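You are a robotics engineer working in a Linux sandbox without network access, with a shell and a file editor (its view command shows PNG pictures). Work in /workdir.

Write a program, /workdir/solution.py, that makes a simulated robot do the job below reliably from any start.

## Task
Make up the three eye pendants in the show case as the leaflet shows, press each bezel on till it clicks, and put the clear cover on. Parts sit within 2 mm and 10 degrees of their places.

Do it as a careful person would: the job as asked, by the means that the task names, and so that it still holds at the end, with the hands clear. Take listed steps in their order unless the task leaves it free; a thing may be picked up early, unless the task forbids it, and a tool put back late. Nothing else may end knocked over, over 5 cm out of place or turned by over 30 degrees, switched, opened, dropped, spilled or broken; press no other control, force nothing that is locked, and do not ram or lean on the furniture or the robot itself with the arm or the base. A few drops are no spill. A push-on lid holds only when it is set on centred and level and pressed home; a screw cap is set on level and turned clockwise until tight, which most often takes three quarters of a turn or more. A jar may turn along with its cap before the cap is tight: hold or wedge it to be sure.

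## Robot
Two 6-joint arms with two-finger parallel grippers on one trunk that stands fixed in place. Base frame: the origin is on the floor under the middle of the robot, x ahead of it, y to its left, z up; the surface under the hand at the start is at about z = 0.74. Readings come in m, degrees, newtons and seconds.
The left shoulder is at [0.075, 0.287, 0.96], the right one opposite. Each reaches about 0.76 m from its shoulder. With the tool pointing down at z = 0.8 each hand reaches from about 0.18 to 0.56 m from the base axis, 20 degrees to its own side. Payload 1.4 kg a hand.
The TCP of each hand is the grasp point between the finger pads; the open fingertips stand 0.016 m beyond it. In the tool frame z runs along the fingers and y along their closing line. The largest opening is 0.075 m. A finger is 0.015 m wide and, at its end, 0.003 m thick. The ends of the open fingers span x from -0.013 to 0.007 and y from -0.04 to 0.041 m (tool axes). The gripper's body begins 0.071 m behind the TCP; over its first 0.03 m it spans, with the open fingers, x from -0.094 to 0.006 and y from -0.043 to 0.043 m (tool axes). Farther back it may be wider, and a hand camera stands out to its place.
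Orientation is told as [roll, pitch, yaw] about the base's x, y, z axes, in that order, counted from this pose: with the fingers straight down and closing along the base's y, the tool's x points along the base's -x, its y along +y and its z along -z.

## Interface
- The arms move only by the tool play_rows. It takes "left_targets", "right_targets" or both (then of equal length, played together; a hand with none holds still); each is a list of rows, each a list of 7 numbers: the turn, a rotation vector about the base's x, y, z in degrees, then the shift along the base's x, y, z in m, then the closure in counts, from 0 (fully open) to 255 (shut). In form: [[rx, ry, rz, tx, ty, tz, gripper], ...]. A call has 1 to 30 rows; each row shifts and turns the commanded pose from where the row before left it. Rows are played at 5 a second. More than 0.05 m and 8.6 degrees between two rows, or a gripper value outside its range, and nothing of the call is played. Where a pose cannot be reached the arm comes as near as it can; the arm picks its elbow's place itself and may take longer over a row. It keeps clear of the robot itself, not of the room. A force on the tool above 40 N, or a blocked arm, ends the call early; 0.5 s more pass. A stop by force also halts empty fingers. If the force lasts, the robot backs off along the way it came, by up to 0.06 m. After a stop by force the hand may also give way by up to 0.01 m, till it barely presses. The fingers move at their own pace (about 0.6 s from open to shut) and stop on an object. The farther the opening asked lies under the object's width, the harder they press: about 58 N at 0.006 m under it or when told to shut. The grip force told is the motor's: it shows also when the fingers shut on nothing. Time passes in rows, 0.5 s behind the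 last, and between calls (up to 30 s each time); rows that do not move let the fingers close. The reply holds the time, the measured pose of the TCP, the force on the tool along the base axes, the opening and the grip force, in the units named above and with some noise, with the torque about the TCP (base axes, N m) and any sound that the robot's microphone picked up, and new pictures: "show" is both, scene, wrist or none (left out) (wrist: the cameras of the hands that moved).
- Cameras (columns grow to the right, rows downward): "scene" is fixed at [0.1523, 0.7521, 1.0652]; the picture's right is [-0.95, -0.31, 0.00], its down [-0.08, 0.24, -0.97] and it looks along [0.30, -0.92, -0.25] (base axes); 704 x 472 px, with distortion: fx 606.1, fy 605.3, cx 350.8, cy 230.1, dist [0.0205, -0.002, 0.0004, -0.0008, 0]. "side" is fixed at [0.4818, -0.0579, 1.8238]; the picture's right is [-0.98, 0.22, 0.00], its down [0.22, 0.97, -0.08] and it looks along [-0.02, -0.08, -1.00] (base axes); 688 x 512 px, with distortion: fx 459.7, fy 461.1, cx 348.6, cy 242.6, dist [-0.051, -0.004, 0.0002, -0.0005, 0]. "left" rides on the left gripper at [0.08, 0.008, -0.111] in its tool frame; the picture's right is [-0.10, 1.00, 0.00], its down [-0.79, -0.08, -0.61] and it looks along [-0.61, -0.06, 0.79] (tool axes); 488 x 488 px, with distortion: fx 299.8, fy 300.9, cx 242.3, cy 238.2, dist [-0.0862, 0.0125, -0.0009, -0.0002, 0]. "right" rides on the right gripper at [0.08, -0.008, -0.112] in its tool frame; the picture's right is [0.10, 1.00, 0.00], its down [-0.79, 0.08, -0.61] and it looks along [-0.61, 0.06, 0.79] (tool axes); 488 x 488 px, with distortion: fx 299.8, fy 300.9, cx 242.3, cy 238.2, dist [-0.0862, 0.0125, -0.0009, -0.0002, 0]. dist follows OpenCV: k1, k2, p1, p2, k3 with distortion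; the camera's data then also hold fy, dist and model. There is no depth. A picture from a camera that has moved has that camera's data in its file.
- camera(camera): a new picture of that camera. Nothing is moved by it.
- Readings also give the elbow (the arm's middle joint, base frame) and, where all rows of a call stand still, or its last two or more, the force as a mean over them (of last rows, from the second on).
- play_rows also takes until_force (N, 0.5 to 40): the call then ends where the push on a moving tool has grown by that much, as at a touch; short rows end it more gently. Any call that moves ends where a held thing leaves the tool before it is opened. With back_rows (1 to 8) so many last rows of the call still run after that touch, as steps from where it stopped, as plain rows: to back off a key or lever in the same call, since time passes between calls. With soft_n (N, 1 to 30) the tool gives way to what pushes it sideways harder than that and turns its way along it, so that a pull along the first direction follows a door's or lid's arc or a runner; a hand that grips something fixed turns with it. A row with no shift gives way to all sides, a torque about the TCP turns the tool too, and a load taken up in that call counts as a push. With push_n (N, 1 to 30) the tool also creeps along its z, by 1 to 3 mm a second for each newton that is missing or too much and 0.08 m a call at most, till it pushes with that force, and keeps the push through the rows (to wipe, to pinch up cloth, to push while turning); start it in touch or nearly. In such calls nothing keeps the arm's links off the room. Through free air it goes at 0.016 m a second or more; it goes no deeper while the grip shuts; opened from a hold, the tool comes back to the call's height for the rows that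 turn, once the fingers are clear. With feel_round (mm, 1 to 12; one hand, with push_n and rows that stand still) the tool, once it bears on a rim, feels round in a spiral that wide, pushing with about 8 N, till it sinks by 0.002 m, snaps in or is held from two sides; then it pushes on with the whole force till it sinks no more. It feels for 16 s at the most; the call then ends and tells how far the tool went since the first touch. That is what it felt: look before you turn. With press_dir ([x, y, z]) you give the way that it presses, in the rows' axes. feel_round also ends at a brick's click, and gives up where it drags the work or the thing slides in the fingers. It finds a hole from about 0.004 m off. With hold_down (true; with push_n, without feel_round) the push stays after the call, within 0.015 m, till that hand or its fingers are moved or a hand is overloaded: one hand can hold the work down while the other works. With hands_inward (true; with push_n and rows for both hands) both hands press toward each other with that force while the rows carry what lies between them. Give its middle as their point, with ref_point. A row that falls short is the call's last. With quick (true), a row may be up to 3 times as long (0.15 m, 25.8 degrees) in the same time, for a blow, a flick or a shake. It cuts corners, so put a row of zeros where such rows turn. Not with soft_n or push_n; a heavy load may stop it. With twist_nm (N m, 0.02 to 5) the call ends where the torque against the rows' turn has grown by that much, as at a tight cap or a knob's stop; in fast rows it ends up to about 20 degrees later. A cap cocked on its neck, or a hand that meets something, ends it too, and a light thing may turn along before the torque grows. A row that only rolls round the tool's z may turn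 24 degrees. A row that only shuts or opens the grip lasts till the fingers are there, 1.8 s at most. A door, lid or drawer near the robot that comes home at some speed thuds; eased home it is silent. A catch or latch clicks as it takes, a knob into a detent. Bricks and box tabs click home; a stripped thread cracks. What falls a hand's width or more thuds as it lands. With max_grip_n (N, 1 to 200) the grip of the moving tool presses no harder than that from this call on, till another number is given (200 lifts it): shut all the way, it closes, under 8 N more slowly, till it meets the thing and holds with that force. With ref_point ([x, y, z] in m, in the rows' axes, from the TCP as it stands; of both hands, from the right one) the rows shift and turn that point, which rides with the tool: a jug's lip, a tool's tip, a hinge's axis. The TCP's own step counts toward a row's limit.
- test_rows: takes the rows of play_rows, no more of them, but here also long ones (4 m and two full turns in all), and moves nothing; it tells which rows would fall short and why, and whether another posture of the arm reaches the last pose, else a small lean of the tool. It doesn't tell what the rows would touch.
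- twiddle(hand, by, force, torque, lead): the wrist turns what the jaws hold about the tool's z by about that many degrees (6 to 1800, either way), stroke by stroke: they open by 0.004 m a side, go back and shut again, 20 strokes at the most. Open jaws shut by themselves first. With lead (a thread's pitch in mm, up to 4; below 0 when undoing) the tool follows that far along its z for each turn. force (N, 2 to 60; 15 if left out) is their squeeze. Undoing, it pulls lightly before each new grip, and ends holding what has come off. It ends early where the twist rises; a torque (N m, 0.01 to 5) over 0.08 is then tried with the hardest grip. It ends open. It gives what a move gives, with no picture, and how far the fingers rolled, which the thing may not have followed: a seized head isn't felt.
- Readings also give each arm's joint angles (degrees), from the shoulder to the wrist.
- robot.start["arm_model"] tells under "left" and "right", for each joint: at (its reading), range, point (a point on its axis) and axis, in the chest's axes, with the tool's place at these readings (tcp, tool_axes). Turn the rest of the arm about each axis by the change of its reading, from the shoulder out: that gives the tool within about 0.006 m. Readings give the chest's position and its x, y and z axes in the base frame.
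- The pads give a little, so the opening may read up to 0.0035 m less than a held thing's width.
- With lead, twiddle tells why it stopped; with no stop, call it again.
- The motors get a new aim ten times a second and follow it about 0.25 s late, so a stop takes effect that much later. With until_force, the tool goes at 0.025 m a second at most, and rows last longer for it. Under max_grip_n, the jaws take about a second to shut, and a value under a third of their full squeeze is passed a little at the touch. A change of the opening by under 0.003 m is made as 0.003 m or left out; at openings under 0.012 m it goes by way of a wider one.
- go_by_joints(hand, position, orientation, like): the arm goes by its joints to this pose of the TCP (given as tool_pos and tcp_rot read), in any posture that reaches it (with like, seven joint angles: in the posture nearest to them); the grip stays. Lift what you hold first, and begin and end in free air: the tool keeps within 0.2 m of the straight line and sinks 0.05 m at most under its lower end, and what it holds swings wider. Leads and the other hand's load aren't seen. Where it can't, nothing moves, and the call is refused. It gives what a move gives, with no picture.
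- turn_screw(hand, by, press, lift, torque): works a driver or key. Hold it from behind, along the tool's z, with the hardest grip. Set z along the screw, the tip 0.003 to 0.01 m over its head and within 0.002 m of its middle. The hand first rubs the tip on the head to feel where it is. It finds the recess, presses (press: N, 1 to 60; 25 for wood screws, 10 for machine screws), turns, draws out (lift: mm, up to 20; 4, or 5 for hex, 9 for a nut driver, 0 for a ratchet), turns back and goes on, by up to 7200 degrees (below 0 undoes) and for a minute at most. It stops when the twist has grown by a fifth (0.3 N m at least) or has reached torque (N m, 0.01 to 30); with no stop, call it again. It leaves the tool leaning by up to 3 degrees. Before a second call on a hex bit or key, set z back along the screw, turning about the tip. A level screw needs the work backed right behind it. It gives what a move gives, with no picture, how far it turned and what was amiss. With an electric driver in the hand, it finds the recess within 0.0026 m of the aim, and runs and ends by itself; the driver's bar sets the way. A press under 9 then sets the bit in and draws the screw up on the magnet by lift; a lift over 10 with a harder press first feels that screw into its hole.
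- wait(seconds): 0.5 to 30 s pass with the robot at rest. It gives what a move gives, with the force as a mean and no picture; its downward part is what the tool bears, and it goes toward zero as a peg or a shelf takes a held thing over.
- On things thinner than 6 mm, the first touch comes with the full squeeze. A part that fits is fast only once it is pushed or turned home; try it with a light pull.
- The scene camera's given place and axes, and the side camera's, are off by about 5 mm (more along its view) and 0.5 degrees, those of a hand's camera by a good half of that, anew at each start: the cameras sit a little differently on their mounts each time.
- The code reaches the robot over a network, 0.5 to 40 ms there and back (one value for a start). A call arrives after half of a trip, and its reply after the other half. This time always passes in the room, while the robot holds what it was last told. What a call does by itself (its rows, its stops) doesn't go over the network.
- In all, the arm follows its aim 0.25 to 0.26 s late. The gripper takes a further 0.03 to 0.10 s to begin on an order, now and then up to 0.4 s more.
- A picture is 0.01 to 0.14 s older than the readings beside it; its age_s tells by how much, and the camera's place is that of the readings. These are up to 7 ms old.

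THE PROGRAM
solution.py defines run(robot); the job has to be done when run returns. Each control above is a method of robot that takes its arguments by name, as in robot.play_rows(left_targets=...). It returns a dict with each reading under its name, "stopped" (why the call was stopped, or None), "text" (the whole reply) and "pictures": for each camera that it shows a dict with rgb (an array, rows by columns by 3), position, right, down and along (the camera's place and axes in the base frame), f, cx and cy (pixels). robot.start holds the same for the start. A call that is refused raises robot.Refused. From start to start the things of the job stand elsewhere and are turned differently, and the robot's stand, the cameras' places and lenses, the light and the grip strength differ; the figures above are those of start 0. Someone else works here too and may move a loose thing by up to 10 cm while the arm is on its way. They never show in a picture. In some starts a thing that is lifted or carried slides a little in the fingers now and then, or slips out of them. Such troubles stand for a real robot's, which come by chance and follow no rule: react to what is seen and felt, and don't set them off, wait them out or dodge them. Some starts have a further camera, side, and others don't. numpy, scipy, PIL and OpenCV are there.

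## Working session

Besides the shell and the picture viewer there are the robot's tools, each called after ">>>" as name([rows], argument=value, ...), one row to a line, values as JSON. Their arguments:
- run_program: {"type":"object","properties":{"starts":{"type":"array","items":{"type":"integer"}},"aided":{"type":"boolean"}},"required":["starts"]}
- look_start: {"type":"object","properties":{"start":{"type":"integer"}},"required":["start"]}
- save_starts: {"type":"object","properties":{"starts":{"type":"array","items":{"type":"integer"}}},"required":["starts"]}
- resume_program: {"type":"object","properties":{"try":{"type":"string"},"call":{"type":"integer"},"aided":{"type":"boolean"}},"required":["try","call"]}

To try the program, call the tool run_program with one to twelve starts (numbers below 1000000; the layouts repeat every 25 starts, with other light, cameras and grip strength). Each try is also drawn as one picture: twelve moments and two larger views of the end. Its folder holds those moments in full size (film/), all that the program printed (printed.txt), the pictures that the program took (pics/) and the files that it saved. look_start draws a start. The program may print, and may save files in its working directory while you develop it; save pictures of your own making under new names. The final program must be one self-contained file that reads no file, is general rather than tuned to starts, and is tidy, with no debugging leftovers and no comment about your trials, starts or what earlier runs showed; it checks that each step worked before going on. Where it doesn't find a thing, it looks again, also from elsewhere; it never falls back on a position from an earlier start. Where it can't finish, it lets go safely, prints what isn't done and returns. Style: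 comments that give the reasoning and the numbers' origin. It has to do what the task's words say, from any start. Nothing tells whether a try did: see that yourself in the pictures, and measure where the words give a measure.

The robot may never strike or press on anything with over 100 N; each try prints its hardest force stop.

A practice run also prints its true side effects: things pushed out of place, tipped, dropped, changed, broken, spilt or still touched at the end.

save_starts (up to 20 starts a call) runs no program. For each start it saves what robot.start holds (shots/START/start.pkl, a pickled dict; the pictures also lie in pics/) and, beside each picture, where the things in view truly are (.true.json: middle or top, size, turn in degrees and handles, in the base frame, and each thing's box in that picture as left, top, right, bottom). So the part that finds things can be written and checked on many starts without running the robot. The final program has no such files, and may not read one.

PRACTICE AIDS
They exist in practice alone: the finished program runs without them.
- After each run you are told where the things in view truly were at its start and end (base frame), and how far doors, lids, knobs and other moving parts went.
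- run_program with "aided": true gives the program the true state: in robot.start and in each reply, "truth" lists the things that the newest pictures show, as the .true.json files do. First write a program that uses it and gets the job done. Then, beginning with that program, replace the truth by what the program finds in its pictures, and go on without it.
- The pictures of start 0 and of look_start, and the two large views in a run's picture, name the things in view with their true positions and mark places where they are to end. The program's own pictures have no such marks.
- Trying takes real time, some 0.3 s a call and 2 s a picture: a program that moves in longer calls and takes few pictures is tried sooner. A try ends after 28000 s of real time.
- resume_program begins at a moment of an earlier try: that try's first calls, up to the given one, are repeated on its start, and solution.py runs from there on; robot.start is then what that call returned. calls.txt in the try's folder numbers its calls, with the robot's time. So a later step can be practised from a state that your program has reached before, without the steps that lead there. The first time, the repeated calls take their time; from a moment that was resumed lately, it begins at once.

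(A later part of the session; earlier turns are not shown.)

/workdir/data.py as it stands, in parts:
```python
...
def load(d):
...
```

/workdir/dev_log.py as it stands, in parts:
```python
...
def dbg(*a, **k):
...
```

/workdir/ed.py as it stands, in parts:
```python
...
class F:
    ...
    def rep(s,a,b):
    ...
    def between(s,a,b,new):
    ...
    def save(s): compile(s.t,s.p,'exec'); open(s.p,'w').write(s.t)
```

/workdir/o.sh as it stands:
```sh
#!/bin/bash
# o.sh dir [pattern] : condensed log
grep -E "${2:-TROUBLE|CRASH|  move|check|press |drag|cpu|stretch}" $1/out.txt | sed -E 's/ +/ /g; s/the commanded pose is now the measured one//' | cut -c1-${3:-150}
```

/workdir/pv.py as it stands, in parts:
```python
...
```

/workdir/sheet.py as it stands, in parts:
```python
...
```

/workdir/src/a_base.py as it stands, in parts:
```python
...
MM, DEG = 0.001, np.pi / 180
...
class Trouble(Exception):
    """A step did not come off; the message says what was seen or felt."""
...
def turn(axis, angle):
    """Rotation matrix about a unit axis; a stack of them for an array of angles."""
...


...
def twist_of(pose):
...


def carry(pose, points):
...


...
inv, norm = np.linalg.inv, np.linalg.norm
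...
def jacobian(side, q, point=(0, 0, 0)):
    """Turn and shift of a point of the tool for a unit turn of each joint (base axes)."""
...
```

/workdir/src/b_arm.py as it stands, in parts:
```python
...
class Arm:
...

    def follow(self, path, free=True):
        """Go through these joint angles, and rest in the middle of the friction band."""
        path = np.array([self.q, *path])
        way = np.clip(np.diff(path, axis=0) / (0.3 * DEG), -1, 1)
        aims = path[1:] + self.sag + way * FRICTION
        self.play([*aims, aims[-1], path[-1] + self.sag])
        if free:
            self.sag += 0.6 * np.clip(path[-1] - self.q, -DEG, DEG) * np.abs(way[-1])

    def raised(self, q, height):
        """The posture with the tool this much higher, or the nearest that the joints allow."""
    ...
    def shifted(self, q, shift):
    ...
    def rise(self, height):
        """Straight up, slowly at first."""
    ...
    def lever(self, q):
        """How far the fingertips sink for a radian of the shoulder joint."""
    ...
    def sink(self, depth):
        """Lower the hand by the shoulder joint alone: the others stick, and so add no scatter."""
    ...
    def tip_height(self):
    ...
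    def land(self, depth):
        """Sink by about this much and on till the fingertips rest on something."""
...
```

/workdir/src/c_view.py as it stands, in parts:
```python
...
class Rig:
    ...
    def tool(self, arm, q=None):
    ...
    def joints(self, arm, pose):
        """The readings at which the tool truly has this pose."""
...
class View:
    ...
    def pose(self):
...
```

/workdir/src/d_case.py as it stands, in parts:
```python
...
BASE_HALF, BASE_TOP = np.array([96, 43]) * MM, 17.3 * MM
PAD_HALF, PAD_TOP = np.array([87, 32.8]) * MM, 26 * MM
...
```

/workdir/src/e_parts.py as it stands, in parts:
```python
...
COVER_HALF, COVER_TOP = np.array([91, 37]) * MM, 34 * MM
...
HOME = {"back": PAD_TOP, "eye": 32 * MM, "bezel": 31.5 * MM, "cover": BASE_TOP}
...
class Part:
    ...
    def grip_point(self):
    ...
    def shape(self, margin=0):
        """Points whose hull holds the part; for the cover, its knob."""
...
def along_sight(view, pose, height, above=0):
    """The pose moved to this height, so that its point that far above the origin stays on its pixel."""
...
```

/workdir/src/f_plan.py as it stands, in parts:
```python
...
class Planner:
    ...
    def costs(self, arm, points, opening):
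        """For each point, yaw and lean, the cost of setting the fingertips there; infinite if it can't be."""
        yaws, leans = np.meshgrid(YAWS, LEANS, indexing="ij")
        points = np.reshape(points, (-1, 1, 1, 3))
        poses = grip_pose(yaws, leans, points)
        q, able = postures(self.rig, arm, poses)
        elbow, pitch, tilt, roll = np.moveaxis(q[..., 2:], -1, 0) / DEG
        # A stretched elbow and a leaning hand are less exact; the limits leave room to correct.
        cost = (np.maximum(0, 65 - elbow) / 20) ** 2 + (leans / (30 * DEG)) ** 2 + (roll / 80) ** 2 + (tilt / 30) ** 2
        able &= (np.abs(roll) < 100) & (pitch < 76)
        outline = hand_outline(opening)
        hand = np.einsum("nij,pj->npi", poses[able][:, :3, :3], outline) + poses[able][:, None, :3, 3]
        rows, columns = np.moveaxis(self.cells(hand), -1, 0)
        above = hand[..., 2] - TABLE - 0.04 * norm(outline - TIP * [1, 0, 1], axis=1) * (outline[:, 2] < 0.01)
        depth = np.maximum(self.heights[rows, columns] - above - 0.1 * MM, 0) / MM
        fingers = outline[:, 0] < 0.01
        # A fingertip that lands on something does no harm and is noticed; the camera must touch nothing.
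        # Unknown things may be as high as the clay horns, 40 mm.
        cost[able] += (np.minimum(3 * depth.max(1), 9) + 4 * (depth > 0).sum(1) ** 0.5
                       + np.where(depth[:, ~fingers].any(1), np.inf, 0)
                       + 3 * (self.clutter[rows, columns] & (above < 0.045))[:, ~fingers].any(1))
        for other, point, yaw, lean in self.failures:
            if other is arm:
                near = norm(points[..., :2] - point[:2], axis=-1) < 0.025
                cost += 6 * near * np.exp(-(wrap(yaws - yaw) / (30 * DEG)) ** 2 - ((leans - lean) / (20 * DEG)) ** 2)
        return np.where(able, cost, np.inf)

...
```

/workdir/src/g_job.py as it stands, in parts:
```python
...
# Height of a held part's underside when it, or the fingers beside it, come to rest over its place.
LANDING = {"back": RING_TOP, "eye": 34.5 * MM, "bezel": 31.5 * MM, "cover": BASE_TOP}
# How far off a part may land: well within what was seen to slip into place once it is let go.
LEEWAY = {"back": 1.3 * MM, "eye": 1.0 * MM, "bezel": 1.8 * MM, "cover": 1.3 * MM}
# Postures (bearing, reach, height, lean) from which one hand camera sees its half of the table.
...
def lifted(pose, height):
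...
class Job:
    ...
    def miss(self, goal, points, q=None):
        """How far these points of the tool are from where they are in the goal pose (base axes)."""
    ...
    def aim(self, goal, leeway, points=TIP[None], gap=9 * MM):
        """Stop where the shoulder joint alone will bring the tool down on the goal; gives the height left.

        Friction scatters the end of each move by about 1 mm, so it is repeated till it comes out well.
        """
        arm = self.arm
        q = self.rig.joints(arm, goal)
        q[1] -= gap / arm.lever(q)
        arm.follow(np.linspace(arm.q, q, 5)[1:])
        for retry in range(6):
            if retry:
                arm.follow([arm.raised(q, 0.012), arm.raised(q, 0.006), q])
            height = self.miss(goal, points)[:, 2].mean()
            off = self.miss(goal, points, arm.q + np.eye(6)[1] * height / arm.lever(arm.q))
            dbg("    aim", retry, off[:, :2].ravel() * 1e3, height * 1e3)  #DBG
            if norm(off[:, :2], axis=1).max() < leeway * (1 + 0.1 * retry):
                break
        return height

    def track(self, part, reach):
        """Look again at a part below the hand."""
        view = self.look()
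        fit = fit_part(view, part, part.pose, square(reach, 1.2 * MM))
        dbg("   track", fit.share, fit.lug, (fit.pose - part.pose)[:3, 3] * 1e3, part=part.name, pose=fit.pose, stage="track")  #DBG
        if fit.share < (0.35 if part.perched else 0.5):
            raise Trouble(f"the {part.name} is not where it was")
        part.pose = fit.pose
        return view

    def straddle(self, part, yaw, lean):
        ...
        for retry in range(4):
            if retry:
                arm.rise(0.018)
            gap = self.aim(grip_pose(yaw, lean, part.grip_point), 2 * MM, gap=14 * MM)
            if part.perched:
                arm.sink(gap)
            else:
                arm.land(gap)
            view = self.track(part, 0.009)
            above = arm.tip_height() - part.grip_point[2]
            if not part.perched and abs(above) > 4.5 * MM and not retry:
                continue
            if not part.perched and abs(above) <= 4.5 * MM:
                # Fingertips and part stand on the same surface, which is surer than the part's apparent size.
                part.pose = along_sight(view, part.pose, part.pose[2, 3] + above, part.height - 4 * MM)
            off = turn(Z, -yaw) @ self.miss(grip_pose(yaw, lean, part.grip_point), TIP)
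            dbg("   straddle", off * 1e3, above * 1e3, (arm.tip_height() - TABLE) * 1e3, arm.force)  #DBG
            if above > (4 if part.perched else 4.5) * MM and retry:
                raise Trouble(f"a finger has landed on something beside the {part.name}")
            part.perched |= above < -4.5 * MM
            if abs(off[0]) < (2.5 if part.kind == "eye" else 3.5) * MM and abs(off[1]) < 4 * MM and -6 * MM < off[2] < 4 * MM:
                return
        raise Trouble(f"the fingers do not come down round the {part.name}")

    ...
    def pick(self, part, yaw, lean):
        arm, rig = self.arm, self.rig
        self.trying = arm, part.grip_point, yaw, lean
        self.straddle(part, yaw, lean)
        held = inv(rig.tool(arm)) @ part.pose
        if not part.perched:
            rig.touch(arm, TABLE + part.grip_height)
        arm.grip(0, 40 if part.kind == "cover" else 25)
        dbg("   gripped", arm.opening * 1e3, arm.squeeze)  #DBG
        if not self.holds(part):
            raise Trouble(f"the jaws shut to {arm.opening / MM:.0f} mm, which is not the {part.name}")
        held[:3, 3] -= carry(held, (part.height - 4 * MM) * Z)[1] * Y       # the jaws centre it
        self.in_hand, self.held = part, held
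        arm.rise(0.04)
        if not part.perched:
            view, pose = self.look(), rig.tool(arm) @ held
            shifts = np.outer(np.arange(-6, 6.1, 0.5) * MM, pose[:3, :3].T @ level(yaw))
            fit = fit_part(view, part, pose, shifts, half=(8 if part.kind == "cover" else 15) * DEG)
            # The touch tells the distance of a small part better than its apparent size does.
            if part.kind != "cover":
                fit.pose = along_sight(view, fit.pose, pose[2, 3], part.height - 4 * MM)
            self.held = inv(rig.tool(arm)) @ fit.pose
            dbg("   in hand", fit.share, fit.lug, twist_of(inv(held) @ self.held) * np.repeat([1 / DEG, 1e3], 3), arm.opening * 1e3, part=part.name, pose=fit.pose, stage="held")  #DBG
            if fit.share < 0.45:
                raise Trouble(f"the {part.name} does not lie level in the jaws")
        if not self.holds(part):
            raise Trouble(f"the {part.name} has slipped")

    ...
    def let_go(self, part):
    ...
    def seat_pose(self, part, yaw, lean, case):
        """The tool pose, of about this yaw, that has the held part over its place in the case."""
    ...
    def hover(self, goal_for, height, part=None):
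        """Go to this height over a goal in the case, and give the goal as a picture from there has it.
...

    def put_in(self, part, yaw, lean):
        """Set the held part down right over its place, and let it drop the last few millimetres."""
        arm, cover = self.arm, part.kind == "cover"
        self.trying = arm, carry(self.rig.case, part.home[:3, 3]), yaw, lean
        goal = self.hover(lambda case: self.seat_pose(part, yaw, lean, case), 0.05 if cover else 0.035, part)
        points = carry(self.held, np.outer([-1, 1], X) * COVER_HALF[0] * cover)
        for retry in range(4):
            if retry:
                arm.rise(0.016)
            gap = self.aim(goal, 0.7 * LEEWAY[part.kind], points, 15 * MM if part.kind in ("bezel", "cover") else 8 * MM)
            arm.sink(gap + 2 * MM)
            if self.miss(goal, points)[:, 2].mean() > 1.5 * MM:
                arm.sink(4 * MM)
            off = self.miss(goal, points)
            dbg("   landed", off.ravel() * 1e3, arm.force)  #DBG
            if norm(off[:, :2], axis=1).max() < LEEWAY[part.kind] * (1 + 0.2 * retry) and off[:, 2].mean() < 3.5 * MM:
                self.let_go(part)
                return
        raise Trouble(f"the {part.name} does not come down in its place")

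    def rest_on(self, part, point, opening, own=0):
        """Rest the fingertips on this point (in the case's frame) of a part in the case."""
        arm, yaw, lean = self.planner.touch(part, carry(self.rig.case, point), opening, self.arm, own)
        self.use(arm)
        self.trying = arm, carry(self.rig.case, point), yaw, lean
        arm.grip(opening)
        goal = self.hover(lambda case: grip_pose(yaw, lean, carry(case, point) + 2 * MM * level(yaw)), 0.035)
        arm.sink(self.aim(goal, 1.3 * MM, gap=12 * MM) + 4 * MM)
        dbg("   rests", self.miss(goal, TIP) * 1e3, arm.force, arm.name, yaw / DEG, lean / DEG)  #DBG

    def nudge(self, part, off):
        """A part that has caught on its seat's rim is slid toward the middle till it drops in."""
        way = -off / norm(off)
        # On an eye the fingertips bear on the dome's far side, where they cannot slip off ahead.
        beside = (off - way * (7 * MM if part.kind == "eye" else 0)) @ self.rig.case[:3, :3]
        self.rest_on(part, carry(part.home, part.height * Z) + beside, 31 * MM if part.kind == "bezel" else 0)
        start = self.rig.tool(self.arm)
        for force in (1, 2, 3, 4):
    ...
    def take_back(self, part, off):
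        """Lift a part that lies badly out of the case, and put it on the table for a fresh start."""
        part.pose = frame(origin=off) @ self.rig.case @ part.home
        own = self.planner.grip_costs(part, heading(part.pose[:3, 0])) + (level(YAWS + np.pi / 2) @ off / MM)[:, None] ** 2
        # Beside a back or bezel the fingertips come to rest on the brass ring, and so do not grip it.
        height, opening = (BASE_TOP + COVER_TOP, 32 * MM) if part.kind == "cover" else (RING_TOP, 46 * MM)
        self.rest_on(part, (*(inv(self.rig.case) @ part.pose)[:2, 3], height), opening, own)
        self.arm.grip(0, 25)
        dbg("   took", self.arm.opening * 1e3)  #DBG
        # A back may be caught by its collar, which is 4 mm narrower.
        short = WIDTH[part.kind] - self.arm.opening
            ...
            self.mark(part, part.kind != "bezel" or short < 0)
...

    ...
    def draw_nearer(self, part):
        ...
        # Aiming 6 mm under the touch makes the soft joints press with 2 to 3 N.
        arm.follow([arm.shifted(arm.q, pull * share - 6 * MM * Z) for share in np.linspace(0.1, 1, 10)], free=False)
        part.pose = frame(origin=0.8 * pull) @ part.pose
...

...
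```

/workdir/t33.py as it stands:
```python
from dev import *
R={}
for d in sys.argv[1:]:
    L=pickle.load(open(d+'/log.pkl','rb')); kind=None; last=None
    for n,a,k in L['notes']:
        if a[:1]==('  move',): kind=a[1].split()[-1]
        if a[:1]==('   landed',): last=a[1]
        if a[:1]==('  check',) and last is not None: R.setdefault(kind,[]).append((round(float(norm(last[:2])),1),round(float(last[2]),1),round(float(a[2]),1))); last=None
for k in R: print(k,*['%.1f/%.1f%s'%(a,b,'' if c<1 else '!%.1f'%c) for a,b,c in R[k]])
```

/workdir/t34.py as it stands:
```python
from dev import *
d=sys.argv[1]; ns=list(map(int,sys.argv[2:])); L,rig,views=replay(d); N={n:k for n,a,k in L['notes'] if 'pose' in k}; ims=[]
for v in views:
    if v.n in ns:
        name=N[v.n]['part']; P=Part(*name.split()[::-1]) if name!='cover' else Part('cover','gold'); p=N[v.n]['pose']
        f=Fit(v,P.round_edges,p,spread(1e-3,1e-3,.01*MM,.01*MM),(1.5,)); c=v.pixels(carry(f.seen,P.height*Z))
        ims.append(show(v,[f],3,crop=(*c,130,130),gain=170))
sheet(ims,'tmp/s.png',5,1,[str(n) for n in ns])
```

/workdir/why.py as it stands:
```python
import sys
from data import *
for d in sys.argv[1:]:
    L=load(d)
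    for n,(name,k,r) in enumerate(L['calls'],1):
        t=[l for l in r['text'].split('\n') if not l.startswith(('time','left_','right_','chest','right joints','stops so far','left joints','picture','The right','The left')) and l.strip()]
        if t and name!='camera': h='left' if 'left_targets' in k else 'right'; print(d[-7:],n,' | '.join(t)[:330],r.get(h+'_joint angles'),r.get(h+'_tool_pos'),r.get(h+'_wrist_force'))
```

View /workdir/tmp/s.png

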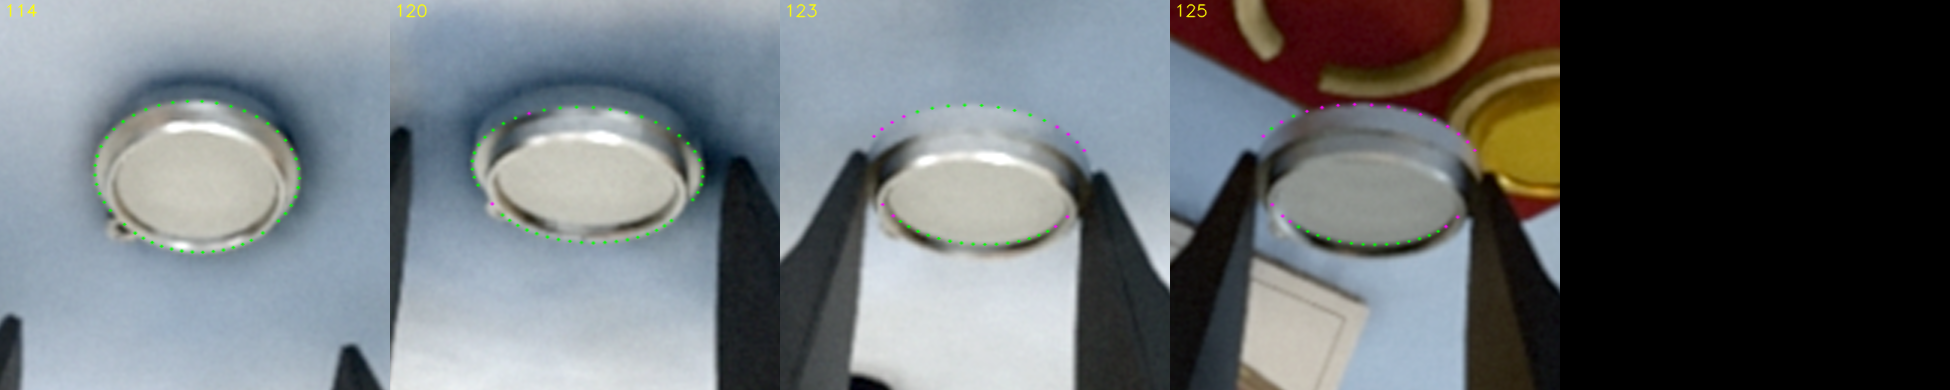

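```bash
cd /workdir; python - <<'E'
from ed import F
F('b_arm.py').rep('''    def follow(self, path, free=True):
        """Go through these joint angles, and rest in the middle of the friction band."""''','''    def follow(self, path, learn=0.6):
        """Go through these joint angles, and rest in the middle of the friction band.

        This share of the miss at the end corrects the band's middle; it is 0 where the hand touches something.
        """''').rep('''        if free:
            self.sag += 0.6 * np.clip(path[-1] - self.q, -DEG, DEG) * np.abs(way[-1])''','''        self.sag += learn * np.clip(path[-1] - self.q, -DEG, DEG) * np.abs(way[-1])''').save()
F('e_parts.py').rep('"bezel": 31.5 * MM, "cover": BASE_TOP}','"bezel": 31.5 * MM, "cover": 18 * MM}').save()
F('f_plan.py').rep('''        cost = (np.maximum(0, 65 - elbow) / 20) ** 2 + (leans / (30 * DEG)) ** 2 + (roll / 80) ** 2 + (tilt / 30) ** 2
''','''        cost = ((np.maximum(0, 65 - elbow) / 20) ** 2 + (np.maximum(0, 42 - elbow) / 5) ** 2
                + (leans / (30 * DEG)) ** 2 + (roll / 80) ** 2 + (tilt / 30) ** 2)
''').save()
F('g_job.py').rep('"bezel": 31.5 * MM, "cover": BASE_TOP}','"bezel": 33 * MM, "cover": PAD_TOP}'
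).rep('"bezel": 1.8 * MM, "cover": 1.3 * MM}','"bezel": 1.8 * MM, "cover": 1.5 * MM}'
).rep('free=False)','learn=0)'
).between('''        Friction scatters the end of each move by about 1 mm''','    def track','''        Friction scatters the end of each move by 1 to 2 mm, so it is repeated till it comes out well:
        with the wrist alone where that will do, as each joint that moves adds to the scatter.
        """
        arm = self.arm
        q = self.rig.joints(arm, goal)
        q[1] -= gap / arm.lever(q)
        arm.follow(np.linspace(arm.q, q, 5)[1:])
        how = "first"  #DBG
        for retry in range(7):
            height = self.miss(goal, points)[:, 2].mean()
            down = arm.q + np.eye(6)[1] * height / arm.lever(arm.q)
            off = self.miss(goal, points, down)
            dbg("    aim", retry, off[:, :2].ravel() * 1e3, height * 1e3, how)  #DBG
            if norm(off[:, :2], axis=1).max() < leeway * (1 + 0.1 * retry) or retry == 6:
                return height
            twist = twist_of(self.rig.tool(arm, down) @ inv(goal))[2]
            effect = jacobian(arm.side, down, points.mean(0))[2:, [1, 3, 4, 5]]
            shoulder, *wrist = np.linalg.lstsq(effect, -np.r_[twist, off.mean(0)], rcond=None)[0]
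            if np.abs(wrist).max() < 1.2 * DEG and -4 * MM < height + shoulder * arm.lever(q) - gap < 7 * MM:
                # So small a turn would be lost in the friction, unless the joints take a run at it.
                near = arm.q + np.r_[0, 0, 0, wrist]
                arm.follow([near + share * np.array([0, 0, 0, -1.2, 1, 1]) * DEG for share in (1, 0.5, 0)], learn=0.35)
                how = "wrist"  #DBG
            else:
                arm.follow([arm.raised(q, 0.012), arm.raised(q, 0.006), q], learn=0.35)
                how = "all"  #DBG

''').between('''            view = self.track(part, 0.009)''','''            off = turn(Z, -yaw)''','''            view = self.track(part, 0.009)
            if not part.perched and arm.tip_height() - part.grip_point[2] > 2.5 * MM:
                arm.land(7 * MM)        # a shoulder joint that sticks can pass for a touch
                view = self.track(part, 0.009)
            above = arm.tip_height() - part.grip_point[2]
            if not part.perched and abs(above) > 4.5 * MM and not retry:
                continue
            if not part.perched and abs(above) <= 4.5 * MM:
                # Fingertips and part stand on the same surface. That tells the part's distance better than its
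                # apparent size does, unless the line of sight is flat.
                ray = carry(part.pose, part.height * Z) - view.pose[:3, 3]
                trust = 1 / (1 + (0.3 * norm(ray) / ray[2]) ** 2)
                part.pose = along_sight(view, part.pose, part.pose[2, 3] + trust * above, part.height - 4 * MM)
''').rep('np.arange(-6, 6.1, 0.5) * MM, pose','np.arange(-2, 2.1, 0.5) * MM, pose'
).between('    def put_in','    def rest_on','''    def put_in(self, part, yaw, lean):
        """Set the held part down right over its place, and let it drop the last few millimetres."""
        arm, cover = self.arm, part.kind == "cover"
        self.trying = arm, carry(self.rig.case, part.home[:3, 3]), yaw, lean
        goal = self.hover(lambda case: self.seat_pose(part, yaw, lean, case), 0.04 if cover else 0.035, part)
        points = carry(self.held, np.outer([-1, 1], X) * COVER_HALF[0] * cover)
        # The cover's rim has to get past the pad's top; the other parts come to rest.
        beyond, highest = (5 * MM, -2.7 * MM) if cover else (2 * MM, 3.5 * MM)
        for retry in range(4):
            if retry:
                arm.rise(0.016)
            gap = self.aim(goal, 0.7 * LEEWAY[part.kind], points, (14 if part.kind == "bezel" else 9) * MM)
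            arm.sink(gap + beyond)
            if self.miss(goal, points)[:, 2].mean() > min(1.5 * MM, highest):
                arm.sink(4 * MM)
            off = self.miss(goal, points)
            dbg("   landed", off.ravel()[:6 if cover else 3] * 1e3, arm.force)  #DBG
            centred = norm(off[:, :2], axis=1).max() < LEEWAY[part.kind] * (1 + 0.2 * retry)
            if off[:, 2].mean() < highest and (centred or cover):
                if cover:
                    self.ease_down(lifted(goal, HOME["cover"] - LANDING["cover"]), points)
                self.let_go(part)
                return
        raise Trouble(f"the {part.name} does not come down in its place")

    def ease_down(self, goal, points):
        """The last bit of the cover's way. The shoulder alone would swing it against the pad."""
        q = self.rig.joints(self.arm, goal)
        for retry in range(4):
            self.arm.follow([self.arm.raised(q, 4 * MM), self.arm.raised(q, 2 * MM), q], learn=0)
            off = self.miss(goal, points)
            dbg("   eased", off.ravel() * 1e3)  #DBG
            if norm(off[:, :2], axis=1).max() < (1.1 + 0.2 * retry) * MM:
                return
            q = self.arm.shifted(q, -0.5 * off.mean(0) * [1, 1, 0])

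''').rep('height, opening = (BASE_TOP + COVER_TOP, 32 * MM)','height, opening = (HOME["cover"] + COVER_TOP, 32 * MM)').save()
E
cat >> t31.py <<'E'
H={}
for d in sys.argv[1:]:
    for n,a,k in pickle.load(open(d+'/log.pkl','rb'))['notes']:
        if a[:1]==('    aim',) and len(a)>4: H.setdefault(a[4],[]).append(norm(np.reshape(a[2],(-1,2)),axis=1).max())
for k in H: print(k,len(H[k]),np.percentile(H[k],[25,50,75,90]))
E
python build.py
```

```text
(no output)
```

>>> run_program(starts=[10,19,14,16], aided=true)

```text
start 10: the program ran to its end; ended at 758 s after 480 calls; force stops 0; side effects: none; picture: runs/023_start10/film.png
truly, at the start (base frame, m): show case middle [0.417, 0.065, 0.755], turned -174.0 degrees; locket back middle [0.581, -0.066, 0.744], turned 22.0 degrees; locket eye middle [0.511, -0.081, 0.746], turned -8.0 degrees; locket back middle [0.457, -0.238, 0.744], turned 43.0 degrees; locket eye middle [0.434, 0.245, 0.746], turned -93.0 degrees; locket back middle [0.604, 0.072, 0.744], turned -152.0 degrees; locket eye middle [0.516, 0.309, 0.759], turned 137.0 degrees; case cover middle [0.649, 0.266, 0.766], turned 86.0 degrees; snap bezel middle [0.493, -0.154, 0.745], turned -49.0 degrees; snap bezel middle [0.702, -0.073, 0.745], turned -56.0 degrees; snap bezel middle [0.786, -0.314, 0.745], turned 175.0 degrees; clay horn middle [0.5, 0.48, 0.76], turned -90.0 degrees; dragon eye middle [0.5, 0.605, 0.75], turned -65.0 degrees; clay horn middle [0.558, 0.48, 0.76], turned -90.0 degrees; drying board middle [0.511, 0.242, 0.747], turned -104.0 degrees; clay eyelid middle [0.583, 0.583, 0.757], turned -94.0 degrees
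truly, at the end (base frame, m): show case middle [0.417, 0.065, 0.755], turned -174.0 degrees; locket back middle [0.473, 0.069, 0.77], turned -171.0 degrees; locket eye middle [0.472, 0.074, 0.778], turned 5.0 degrees; locket back middle [0.417, 0.064, 0.77], turned -174.0 degrees; locket eye middle [0.417, 0.069, 0.778], turned -129.0 degrees; locket back middle [0.362, 0.059, 0.77], turned -171.0 degrees; locket eye middle [0.361, 0.063, 0.778], turned -148.0 degrees; case cover middle [0.417, 0.065, 0.784], turned 6.0 degrees; snap bezel middle [0.473, 0.074, 0.776], turned -30.0 degrees; snap bezel middle [0.417, 0.069, 0.776], turned -31.0 degrees; snap bezel middle [0.361, 0.063, 0.776], turned -122.0 degrees; drying board middle [0.511, 0.242, 0.747], turned -104.0 degrees; clay horn middle [0.5, 0.48, 0.76], turned -90.0 degrees; clay horn middle [0.558, 0.48, 0.76], turned -90.0 degrees; clay horn middle [0.616, 0.48, 0.76], turned -90.0 degrees; dragon eye middle [0.5, 0.605, 0.75], turned -65.0 degrees
The three pendants are made up and the cover is on.

start 19: the program ran to its end; ended at 811 s after 579 calls; force stops 0; side effects: none; picture: runs/023_start19/film.png
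truly, at the start (base frame, m): show case middle [0.361, -0.162, 0.755], turned 74.0 degrees; locket back middle [0.539, -0.259, 0.744], turned -88.0 degrees; locket eye middle [0.635, 0.105, 0.746], turned -159.0 degrees; locket back middle [0.466, -0.483, 0.744], turned -101.0 degrees; locket eye middle [0.345, 0.029, 0.752], turned -172.0 degrees; locket back middle [0.351, 0.009, 0.744], turned 14.0 degrees; locket eye middle [0.386, 0.181, 0.746], turned -32.0 degrees; case cover middle [0.548, 0.142, 0.766], turned 95.0 degrees; snap bezel middle [0.555, -0.049, 0.745], turned -85.0 degrees; snap bezel middle [0.505, -0.364, 0.745], turned 73.0 degrees; snap bezel middle [0.492, -0.159, 0.745], turned 131.0 degrees; dragon eye middle [0.45, 0.455, 0.75], turned -65.0 degrees; clay horn middle [0.45, 0.33, 0.76], turned -90.0 degrees; clay horn middle [0.508, 0.33, 0.76], turned -90.0 degrees; clay eyelid middle [0.533, 0.433, 0.757], turned -94.0 degrees; drying board middle [0.46, 0.085, 0.747], turned -90.0 degrees
truly, at the end (base frame, m): show case middle [0.362, -0.162, 0.755], turned 74.0 degrees; locket back middle [0.345, -0.215, 0.77], turned 72.0 degrees; locket eye middle [0.349, -0.216, 0.778], turned 161.0 degrees; locket back middle [0.361, -0.161, 0.77], turned 74.0 degrees; locket eye middle [0.365, -0.162, 0.778], turned 176.0 degrees; locket back middle [0.375, -0.108, 0.77], turned 76.0 degrees; locket eye middle [0.379, -0.109, 0.778], turned -60.0 degrees; case cover middle [0.548, 0.142, 0.766], turned 95.0 degrees; snap bezel middle [0.349, -0.216, 0.776], turned -96.0 degrees; snap bezel middle [0.365, -0.162, 0.776], turned 112.0 degrees; snap bezel middle [0.384, -0.12, 0.779], turned 150.0 degrees; clay horn middle [0.45, 0.33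, 0.76], turned -90.0 degrees; clay horn middle [0.508, 0.33, 0.76], turned -90.0 degrees; dragon eye middle [0.45, 0.455, 0.75], turned -65.0 degrees; clay horn middle [0.566, 0.33, 0.76], turned -90.0 degrees; clay eyelid middle [0.533, 0.433, 0.757], turned -94.0 degrees
Stopped, because the black bezel is nowhere to be seen. Not in place: black bezel, cover.

start 14: the program ran to its end; ended at 740 s after 461 calls; force stops 0; side effects: pendant back black is still touched; picture: runs/023_start14/film.png
truly, at the start (base frame, m): show case middle [0.568, -0.021, 0.755], turned 7.0 degrees; locket back middle [0.405, -0.026, 0.744], turned -128.0 degrees; locket eye middle [0.521, 0.23, 0.746], turned 18.0 degrees; locket back middle [0.72, -0.17, 0.744], turned 174.0 degrees; locket eye middle [0.638, 0.219, 0.746], turned -153.0 degrees; locket back middle [0.544, -0.218, 0.744], turned -159.0 degrees; locket eye middle [0.362, 0.126, 0.746], turned -96.0 degrees; case cover middle [0.529, 0.119, 0.766], turned 13.0 degrees; snap bezel middle [0.319, -0.185, 0.745], turned 32.0 degrees; snap bezel middle [0.523, -0.325, 0.745], turned -108.0 degrees; snap bezel middle [0.349, -0.297, 0.745], turned 112.0 degrees; clay horn middle [0.45, 0.53, 0.76], turned -90.0 degrees; clay horn middle [0.508, 0.53, 0.76], turned -90.0 degrees; drying board middle [0.46, 0.285, 0.747], turned -90.0 degrees; dragon eye middle [0.45, 0.655, 0.75], turned -65.0 degrees; clay horn middle [0.566, 0.53, 0.76], turned -90.0 degrees
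truly, at the end (base frame, m): show case middle [0.567, -0.02, 0.755], turned 7.0 degrees; locket back middle [0.512, -0.026, 0.77], turned 7.0 degrees; locket eye middle [0.521, 0.23, 0.746], turned 18.0 degrees; locket back middle [0.567, -0.019, 0.77], turned 7.0 degrees; locket eye middle [0.638, 0.219, 0.746], turned -153.0 degrees; locket back middle [0.619, -0.012, 0.798], turned -10.0 degrees; locket eye middle [0.362, 0.126, 0.746], turned -96.0 degrees; case cover middle [0.529, 0.119, 0.766], turned 13.0 degrees; snap bezel middle [0.319, -0.185, 0.745], turned 32.0 degrees; snap bezel middle [0.523, -0.325, 0.745], turned -108.0 degrees; snap bezel middle [0.349, -0.297, 0.745], turned 112.0 degrees; leaflet middle [0.803, 0.102, 0.873], turned -92.0 degrees; drying board middle [0.46, 0.285, 0.747], turned -90.0 degrees; clay horn middle [0.45, 0.53, 0.76], turned -90.0 degrees; clay horn middle [0.508, 0.53, 0.76], turned -90.0 degrees; clay horn middle [0.566, 0.53, 0.76], turned -90.0 degrees
CRASH                                                 ^^^^^^^^^^^^^^^^^^^^^^^^^^^^^
RuntimeError: dev cap

start 16: the program ran to its end; ended at 852 s after 562 calls; force stops 0; side effects: none; picture: runs/023_start16/film.png
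truly, at the start (base frame, m): show case middle [0.626, -0.072, 0.755], turned -48.0 degrees; locket back middle [0.541, -0.29, 0.744], turned 120.0 degrees; locket eye middle [0.334, 0.112, 0.751], turned 160.0 degrees; locket back middle [0.336, -0.303, 0.744], turned 96.0 degrees; locket eye middle [0.533, 0.262, 0.746], turned -4.0 degrees; locket back middle [0.665, -0.405, 0.744], turned -95.0 degrees; locket eye middle [0.478, -0.094, 0.746], turned -23.0 degrees; case cover middle [0.686, 0.209, 0.766], turned -90.0 degrees; snap bezel middle [0.334, -0.173, 0.745], turned -86.0 degrees; snap bezel middle [0.523, 0.126, 0.745], turned -104.0 degrees; snap bezel middle [0.469, -0.189, 0.745], turned -157.0 degrees; clay horn middle [0.5, 0.38, 0.76], turned -90.0 degrees; dragon eye middle [0.5, 0.505, 0.75], turned -65.0 degrees; clay horn middle [0.558, 0.38, 0.76], turned -90.0 degrees; clay eyelid middle [0.583, 0.483, 0.757], turned -94.0 degrees; drying board middle [0.38, 0.064, 0.747], turned -78.0 degrees
truly, at the end (base frame, m): show case middle [0.627, -0.074, 0.755], turned -48.0 degrees; locket back middle [0.591, -0.031, 0.77], turned -46.0 degrees; locket eye middle [0.587, -0.034, 0.778], turned 83.0 degrees; locket back middle [0.629, -0.073, 0.77], turned -49.0 degrees; locket eye middle [0.625, -0.076, 0.778], turned -53.0 degrees; locket back middle [0.666, -0.114, 0.77], turned -51.0 degrees; locket eye middle [0.663, -0.117, 0.778], turned -16.0 degrees; case cover middle [0.627, -0.074, 0.784], turned -48.0 degrees; snap bezel middle [0.588, -0.034, 0.776], turned -87.0 degrees; snap bezel middle [0.625, -0.076, 0.776], turned -153.0 degrees; snap bezel middle [0.663, -0.117, 0.776], turned -157.0 degrees; clay horn middle [0.5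, 0.38, 0.76], turned -90.0 degrees; drying board middle [0.38, 0.064, 0.747], turned -78.0 degrees; clay horn middle [0.558, 0.38, 0.76], turned -90.0 degrees; dragon eye middle [0.5, 0.505, 0.75], turned -65.0 degrees; clay horn middle [0.616, 0.38, 0.76], turned -90.0 degrees
The three pendants are made up and the cover is on.
```

```bash
cd /workdir; python t31.py runs/023_start* | tail -4; python why.py runs/023_start* 2>/dev/null | cut -c1-200 | head; for s in 19 14; do echo == $s; ./o.sh runs/023_start$s "TROUBLE|CRASH|  move|check|took|stretch|press|rests" 120; done
```

```text
43 slope [0.18 0.36]
first 141 [1.   1.4  1.93 2.56]
wrist 99 [0.67 1.02 1.47 1.73]
all 8 [0.69 1.13 1.48 1.87]
start10 332 heard: snap [27.4, 54.4, 0.0, 66.9, 49.5, 88.5, 6.6] [0.4738, 0.0752, 0.7938] [-3.4, 1.6, 20.2]
start10 387 heard: snap [47.1, 55.0, 0.0, 65.1, 39.5, 91.1, -5.8] [0.4204, 0.0768, 0.8] [-1.4, -2.3, 17.0]
start10 448 heard: snap [51.6, 55.7, 0.0, 63.1, 51.0, 92.9, -1.3] [0.3662, 0.0712, 0.7997] [-0.9, -2.9, 21.3]
start16 424 heard: snap [26.7, 62.9, 0.0, 53.9, 31.7, 88.9, 1.9] [0.5839, -0.0305, 0.7959] [-2.5, -0.9, 16.0]
start16 468 heard: snap [22.0, 63.0, 0.0, 55.8, 25.5, 91.6, 6.3] [0.6198, -0.0741, 0.7942] [-5.0, -2.3, 18.0]
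start16 507 heard: snap [16.5, 64.2, 0.0, 56.3, 18.0, 88.3, 2.2] [0.6575, -0.1158, 0.793] [-6.9, -1.7, 21.6]
start19 306 heard: snap [18.0, 26.8, 0.0, 116.0, 33.6, 91.7, -3.9] [0.3539, -0.2129, 0.7945] [-3.1, -2.3, 18.2]
start19 344 heard: snap [26.3, 32.3, 0.0, 106.7, 37.2, 91.5, -5.7] [0.368, -0.1577, 0.7948] [-3.7, -1.8, 18.4]
== 19
52 move blue eye left 300.0 5.0 320.0 [0.34 0.08 0.74] perched
76 move gold back right 320.0 5.0 120.0 None 
100 check gold back 0.4 [-0.26 0.26 0. ]
103 move silver back right 310.0 5.0 120.0 None 
126 check silver back 0.6 [-0.75 -0.37 0. ]
129 move black back right 330.0 5.0 30.0 None 
132 TROUBLE the black back is not where it was
139 move black back right 320.0 5.0 20.0 None 
162 check black back 0.34 [-0.24 -0.37 0. ]
166 move green eye left 340.0 30.0 320.0 [ 0.45 -0.04 0.74] 
186 move green eye right 40.0 5.0 20.0 None 
211 check green eye 0.48 [ 0.16 0.85 -0. ]
214 move blue eye right 60.0 5.0 30.0 None 
241 check blue eye 0.32 [-0.36 0.43 0. ]
245 move orange eye left 340.0 20.0 310.0 None 
270 check orange eye 0.12 [0.07 0.21 0. ]
274 move gold bezel right 30.0 25.0 20.0 None 
295 check gold bezel 0.35 [0.09 0.22 0. ]
300 rests [-0.08 0.64 -0.46] [-1.8 -0.3 3.6] right 20.0 5.0
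306 press 19 [-3.1 -2.3 18.2]
311 move silver bezel right 350.0 5.0 30.0 None 
333 check silver bezel 0.46 [ 0.82 -0.05 0. ]
338 rests [-1.22 0.53 -0.54] [-0.4 0.1 3.3] right 30.0 5.0
344 press 19 [-3.7 -1.8 18.4]
349 move black bezel right 20.0 5.0 30.0 None 
371 check black bezel 1.14 [-1.12 0.52 0. ]
376 rests [3.33 2.68 8.93] [-1.7 0. 7.5] right 350.0 5.0
377 took 27.6
377 TROUBLE the jaws do not get hold of the black bezel in the case
468 TROUBLE the black bezel is nowhere to be seen
578 TROUBLE the black bezel is nowhere to be seen
== 14
58 move gold back right 310.0 20.0 90.0 None 
104 check gold back 0.43 [ 0.86 0.09 -0. ]
107 stretch -20.0 45.0 60.0 22.11 [12.09 76.4 45.21 17.32 14.99 75.59]
118 move silver back right 50.0 45.0 340.0 [ 0.41 -0. 0.74] 
129 TROUBLE the silver back does not lie level in the jaws
139 move silver back right 50.0 20.0 290.0 [ 0.49 -0.12 0.74] 
160 move silver back left 340.0 35.0 310.0 None 
190 check silver back 3.73 [-0.72 -0.22 0. ]
196 rests [ 0.21 -0.91 -1.21] [ 1.6 -1.1 1.5] left 320.0 35.0
197 took 37.6
208 move silver back left 310.0 35.0 320.0 None 
238 check silver back 2.54 [-2.08 -0.9 0. ]
244 rests [ 0.46 -0.65 -0.42] [-1.4 0.7 0.8] left 330.0 35.0
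254 check silver back 1.61 [ 0.07 -0.54 0. ]
260 rests [-0.69 -1.21 -1.28] [-0.5 0.6 2.9] left 320.0 35.0
261 took 37.6
272 move silver back left 310.0 35.0 320.0 None 
297 check silver back 1.93 [-1.78 -0.59 0. ]
302 rests [-0.14 -0.78 0.89] [-1.5 1.2 0.3] left 330.0 35.0
312 check silver back 1.57 [-0.18 -0.62 0. ]
317 rests [-0.85 -0.27 -1.28] [-1. 1.3 1.6] left 320.0 35.0
318 took 37.6
330 move silver back left 310.0 35.0 320.0 None 
334 TROUBLE the silver back is not where it was
340 move silver back right 40.0 30.0 50.0 None 
362 check silver back 0.69 [0.16 0.04 0. ]
365 move black back right 280.0 5.0 70.0 [ 0.45 -0.16 0.74] 
385 move black back left 310.0 40.0 330.0 None 
420 check black back 3.2 [1.24 2.38 0. ]
426 rests [-0.74 -1.16 -0.2 ] [-0.4 1. 0.7] left 330.0 45.0
434 check black back 3.2 [1.41 2.07 0. ]
439 rests [-0.04 -1.33 -1.61] [-3.5 1.3 1.6] left 330.0 45.0
447 check black back 2.8 [1.42 2.18 0. ]
454 rests [ 0.81 0.33 -0.39] [-1.7 -0.1 2.2] right 60.0 50.0
455 took 37.2
456 TROUBLE there is no free spot for the black back
457 TROUBLE there is no free spot for the black back
458 TROUBLE there is no free spot for the black back
459 TROUBLE there is no free spot for the black back
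460 TROUBLE there is no free spot for the black back
461 TROUBLE there is no free spot for the black back
461 CRASH Traceback (most recent call last):
 if len(s.calls) > 750 or sum(1 for n in NOTES if n[1][:1] == ('TROUBLE',)) > 7: raise RuntimeError('dev cap')
```

```bash
cd /workdir; awk '($1>=349 && $1<=395)' runs/023_start19/out.txt | grep -v " case " | sed -E 's/ +/ /g' | cut -c1-110 | head -40; awk '($1>=160 && $1<=238 || $1>=385 && $1<=447)' runs/023_start14/out.txt | grep -E "examine|track|hand|landed|off|drag" | sed -E 's/ +/ /g' | cut -c1-110; python pv.py runs/023_start19 369 371 374 -c 244,130,200,200 -s 1.6 -k 6; cp tmp/s.png tmp/s1.png; python pv.py runs/023_start14 188 190 236 238 252 254 418 420 432 434 445 447 -c 244,130,200,200 -s 1.6 -k 6; python -c "
import cv2,numpy as np
a,b=cv2.imread('tmp/s1.png'),cv2.imread('tmp/s.png'); a=np.pad(a,((0,0),(0,b.shape[1]-a.shape[1]),(0,0))); cv2.imwrite('tmp/s.png',np.vstack([a,b]))"
```

```text
349 examine black bezel 0.85 1 [ 496.2 -163.59 738.94] -0.0
349 plan 0.07 pick 0.03
349 move black bezel right 20.0 5.0 30.0 None 
352 track 0.79 1 [ 0.88 -0.11 -0.01]
353 aim 0 [-1.56 1.34] 13.33 first
354 aim 1 [0.19 0.56] 13.37 wrist
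357 track 0.74 1 [-0.02 0.93 -0.41]
357 straddle [ 0.91 -0.42 0.07] 0.53 -0.95 [-1. -0.3 3.5]
358 gripped 39.9 20.5
360 in hand 0.95 1 [-0.11 -0.22 -0. 0.37 0.36 -0.01] 39.9
362 still 0.88 [ 0.01 -0.04 0. ] 39.9
363 aim 0 [ 0.97 -0.47 0.97 -0.47] 15.44 first
364 landed [ 0.16 -0.28 -0.78] [ 0.5 -0.2 2.3]
371 top 0.49 0.5
371 top 0.51 0.38
371 off 3.98 0.0 [-1.12 0.52 2.74] [-0.83 -0.59 0.13 2.54] [ 0.48 -0.17 0.08 0.5 ]
371 check black bezel 1.14 [-1.12 0.52 0. ]
375 aim 0 [-0.5 0.84] 11.65 first
376 rests [3.33 2.68 8.93] [-1.7 0. 7.5] right 350.0 5.0
377 took 27.6
377 TROUBLE the jaws do not get hold of the black bezel in the case
380 fit_in black bezel
160 examine silver back 0.73 0.78 [ 488.46 -120.01 740.61] 36.0
164 track 0.98 0.72 [-4.82 0.91 2.54]
168 track 0.92 0.84 [-3.07 -0.34 -0.42]
171 in hand 0.69 0.46 [-0.51 0.22 2. 0.37 -0.59 -0.01] 37.8
179 landed [ 0.69 -2.06 3.99] [-0.8 -0.1 0.8]
183 landed [ 0.46 -1.09 2.99] [-0.5 0.6 -0.4]
190 off 2.74 28.0 [-0.72 -0.22 3.08] [ 1.78 -3.55 1.47 0.28] [ 0.51 -0.9 1.01 -0.02]
208 examine silver back 0.85 0.72 [ 491.22 -117.55 740.63] -5.0
212 track 0.9 0.84 [-3.16 -1.91 2.48]
218 track 0.94 0.92 [-0.39 3.49 -1.02]
221 in hand 0.71 0.67 [-0.44 -0.17 -0. 0.51 -0.42 -0. ] 37.6
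231 landed [0.16 0.86 1.17] [-1.8 -0.4 0.4]
238 off 4.32 3.0 [-2.08 -0.9 5.13] [ 2.23 -6.66 1.62 -0.18] [ 0.54 -0.95 1.02 -0.03]
385 examine black back 0.96 1.0 [ 448.99 -163.68 740.2 ] -6.0
389 track 0.98 0.55 [-0.44 -6.9 2.64]
394 track 0.9 0.6 [-1.91 1.86 -1.07]
397 in hand 0.93 0.51 [-0.38 0.08 12. 0.08 -0.51 0. ] 37.6
407 landed [ 1.54 -0.72 1.14] [ 1.1 -1.1 -0.8]
413 landed [-0.44 0.2 -1.14] [-1.4 0.6 0.3]
420 off 3.5 24.0 [1.24 2.38 1.89] [2.58 0.34 3.61 2.52] [ 0.66 -1.04 1.3 0.03]
427 drag 1 11.74
434 off 3.4 24.0 [1.41 2.07 1.63] [2.74 0.58 3.37 2.15] [ 0.83 -0.91 1.19 0.04]
440 drag 1 9.69
447 off 2.92 21.0 [1.42 2.18 1.72] [1.95 0.34 3.63 1.34] [ 0.53 -1.2 1.07 -0.36]
```

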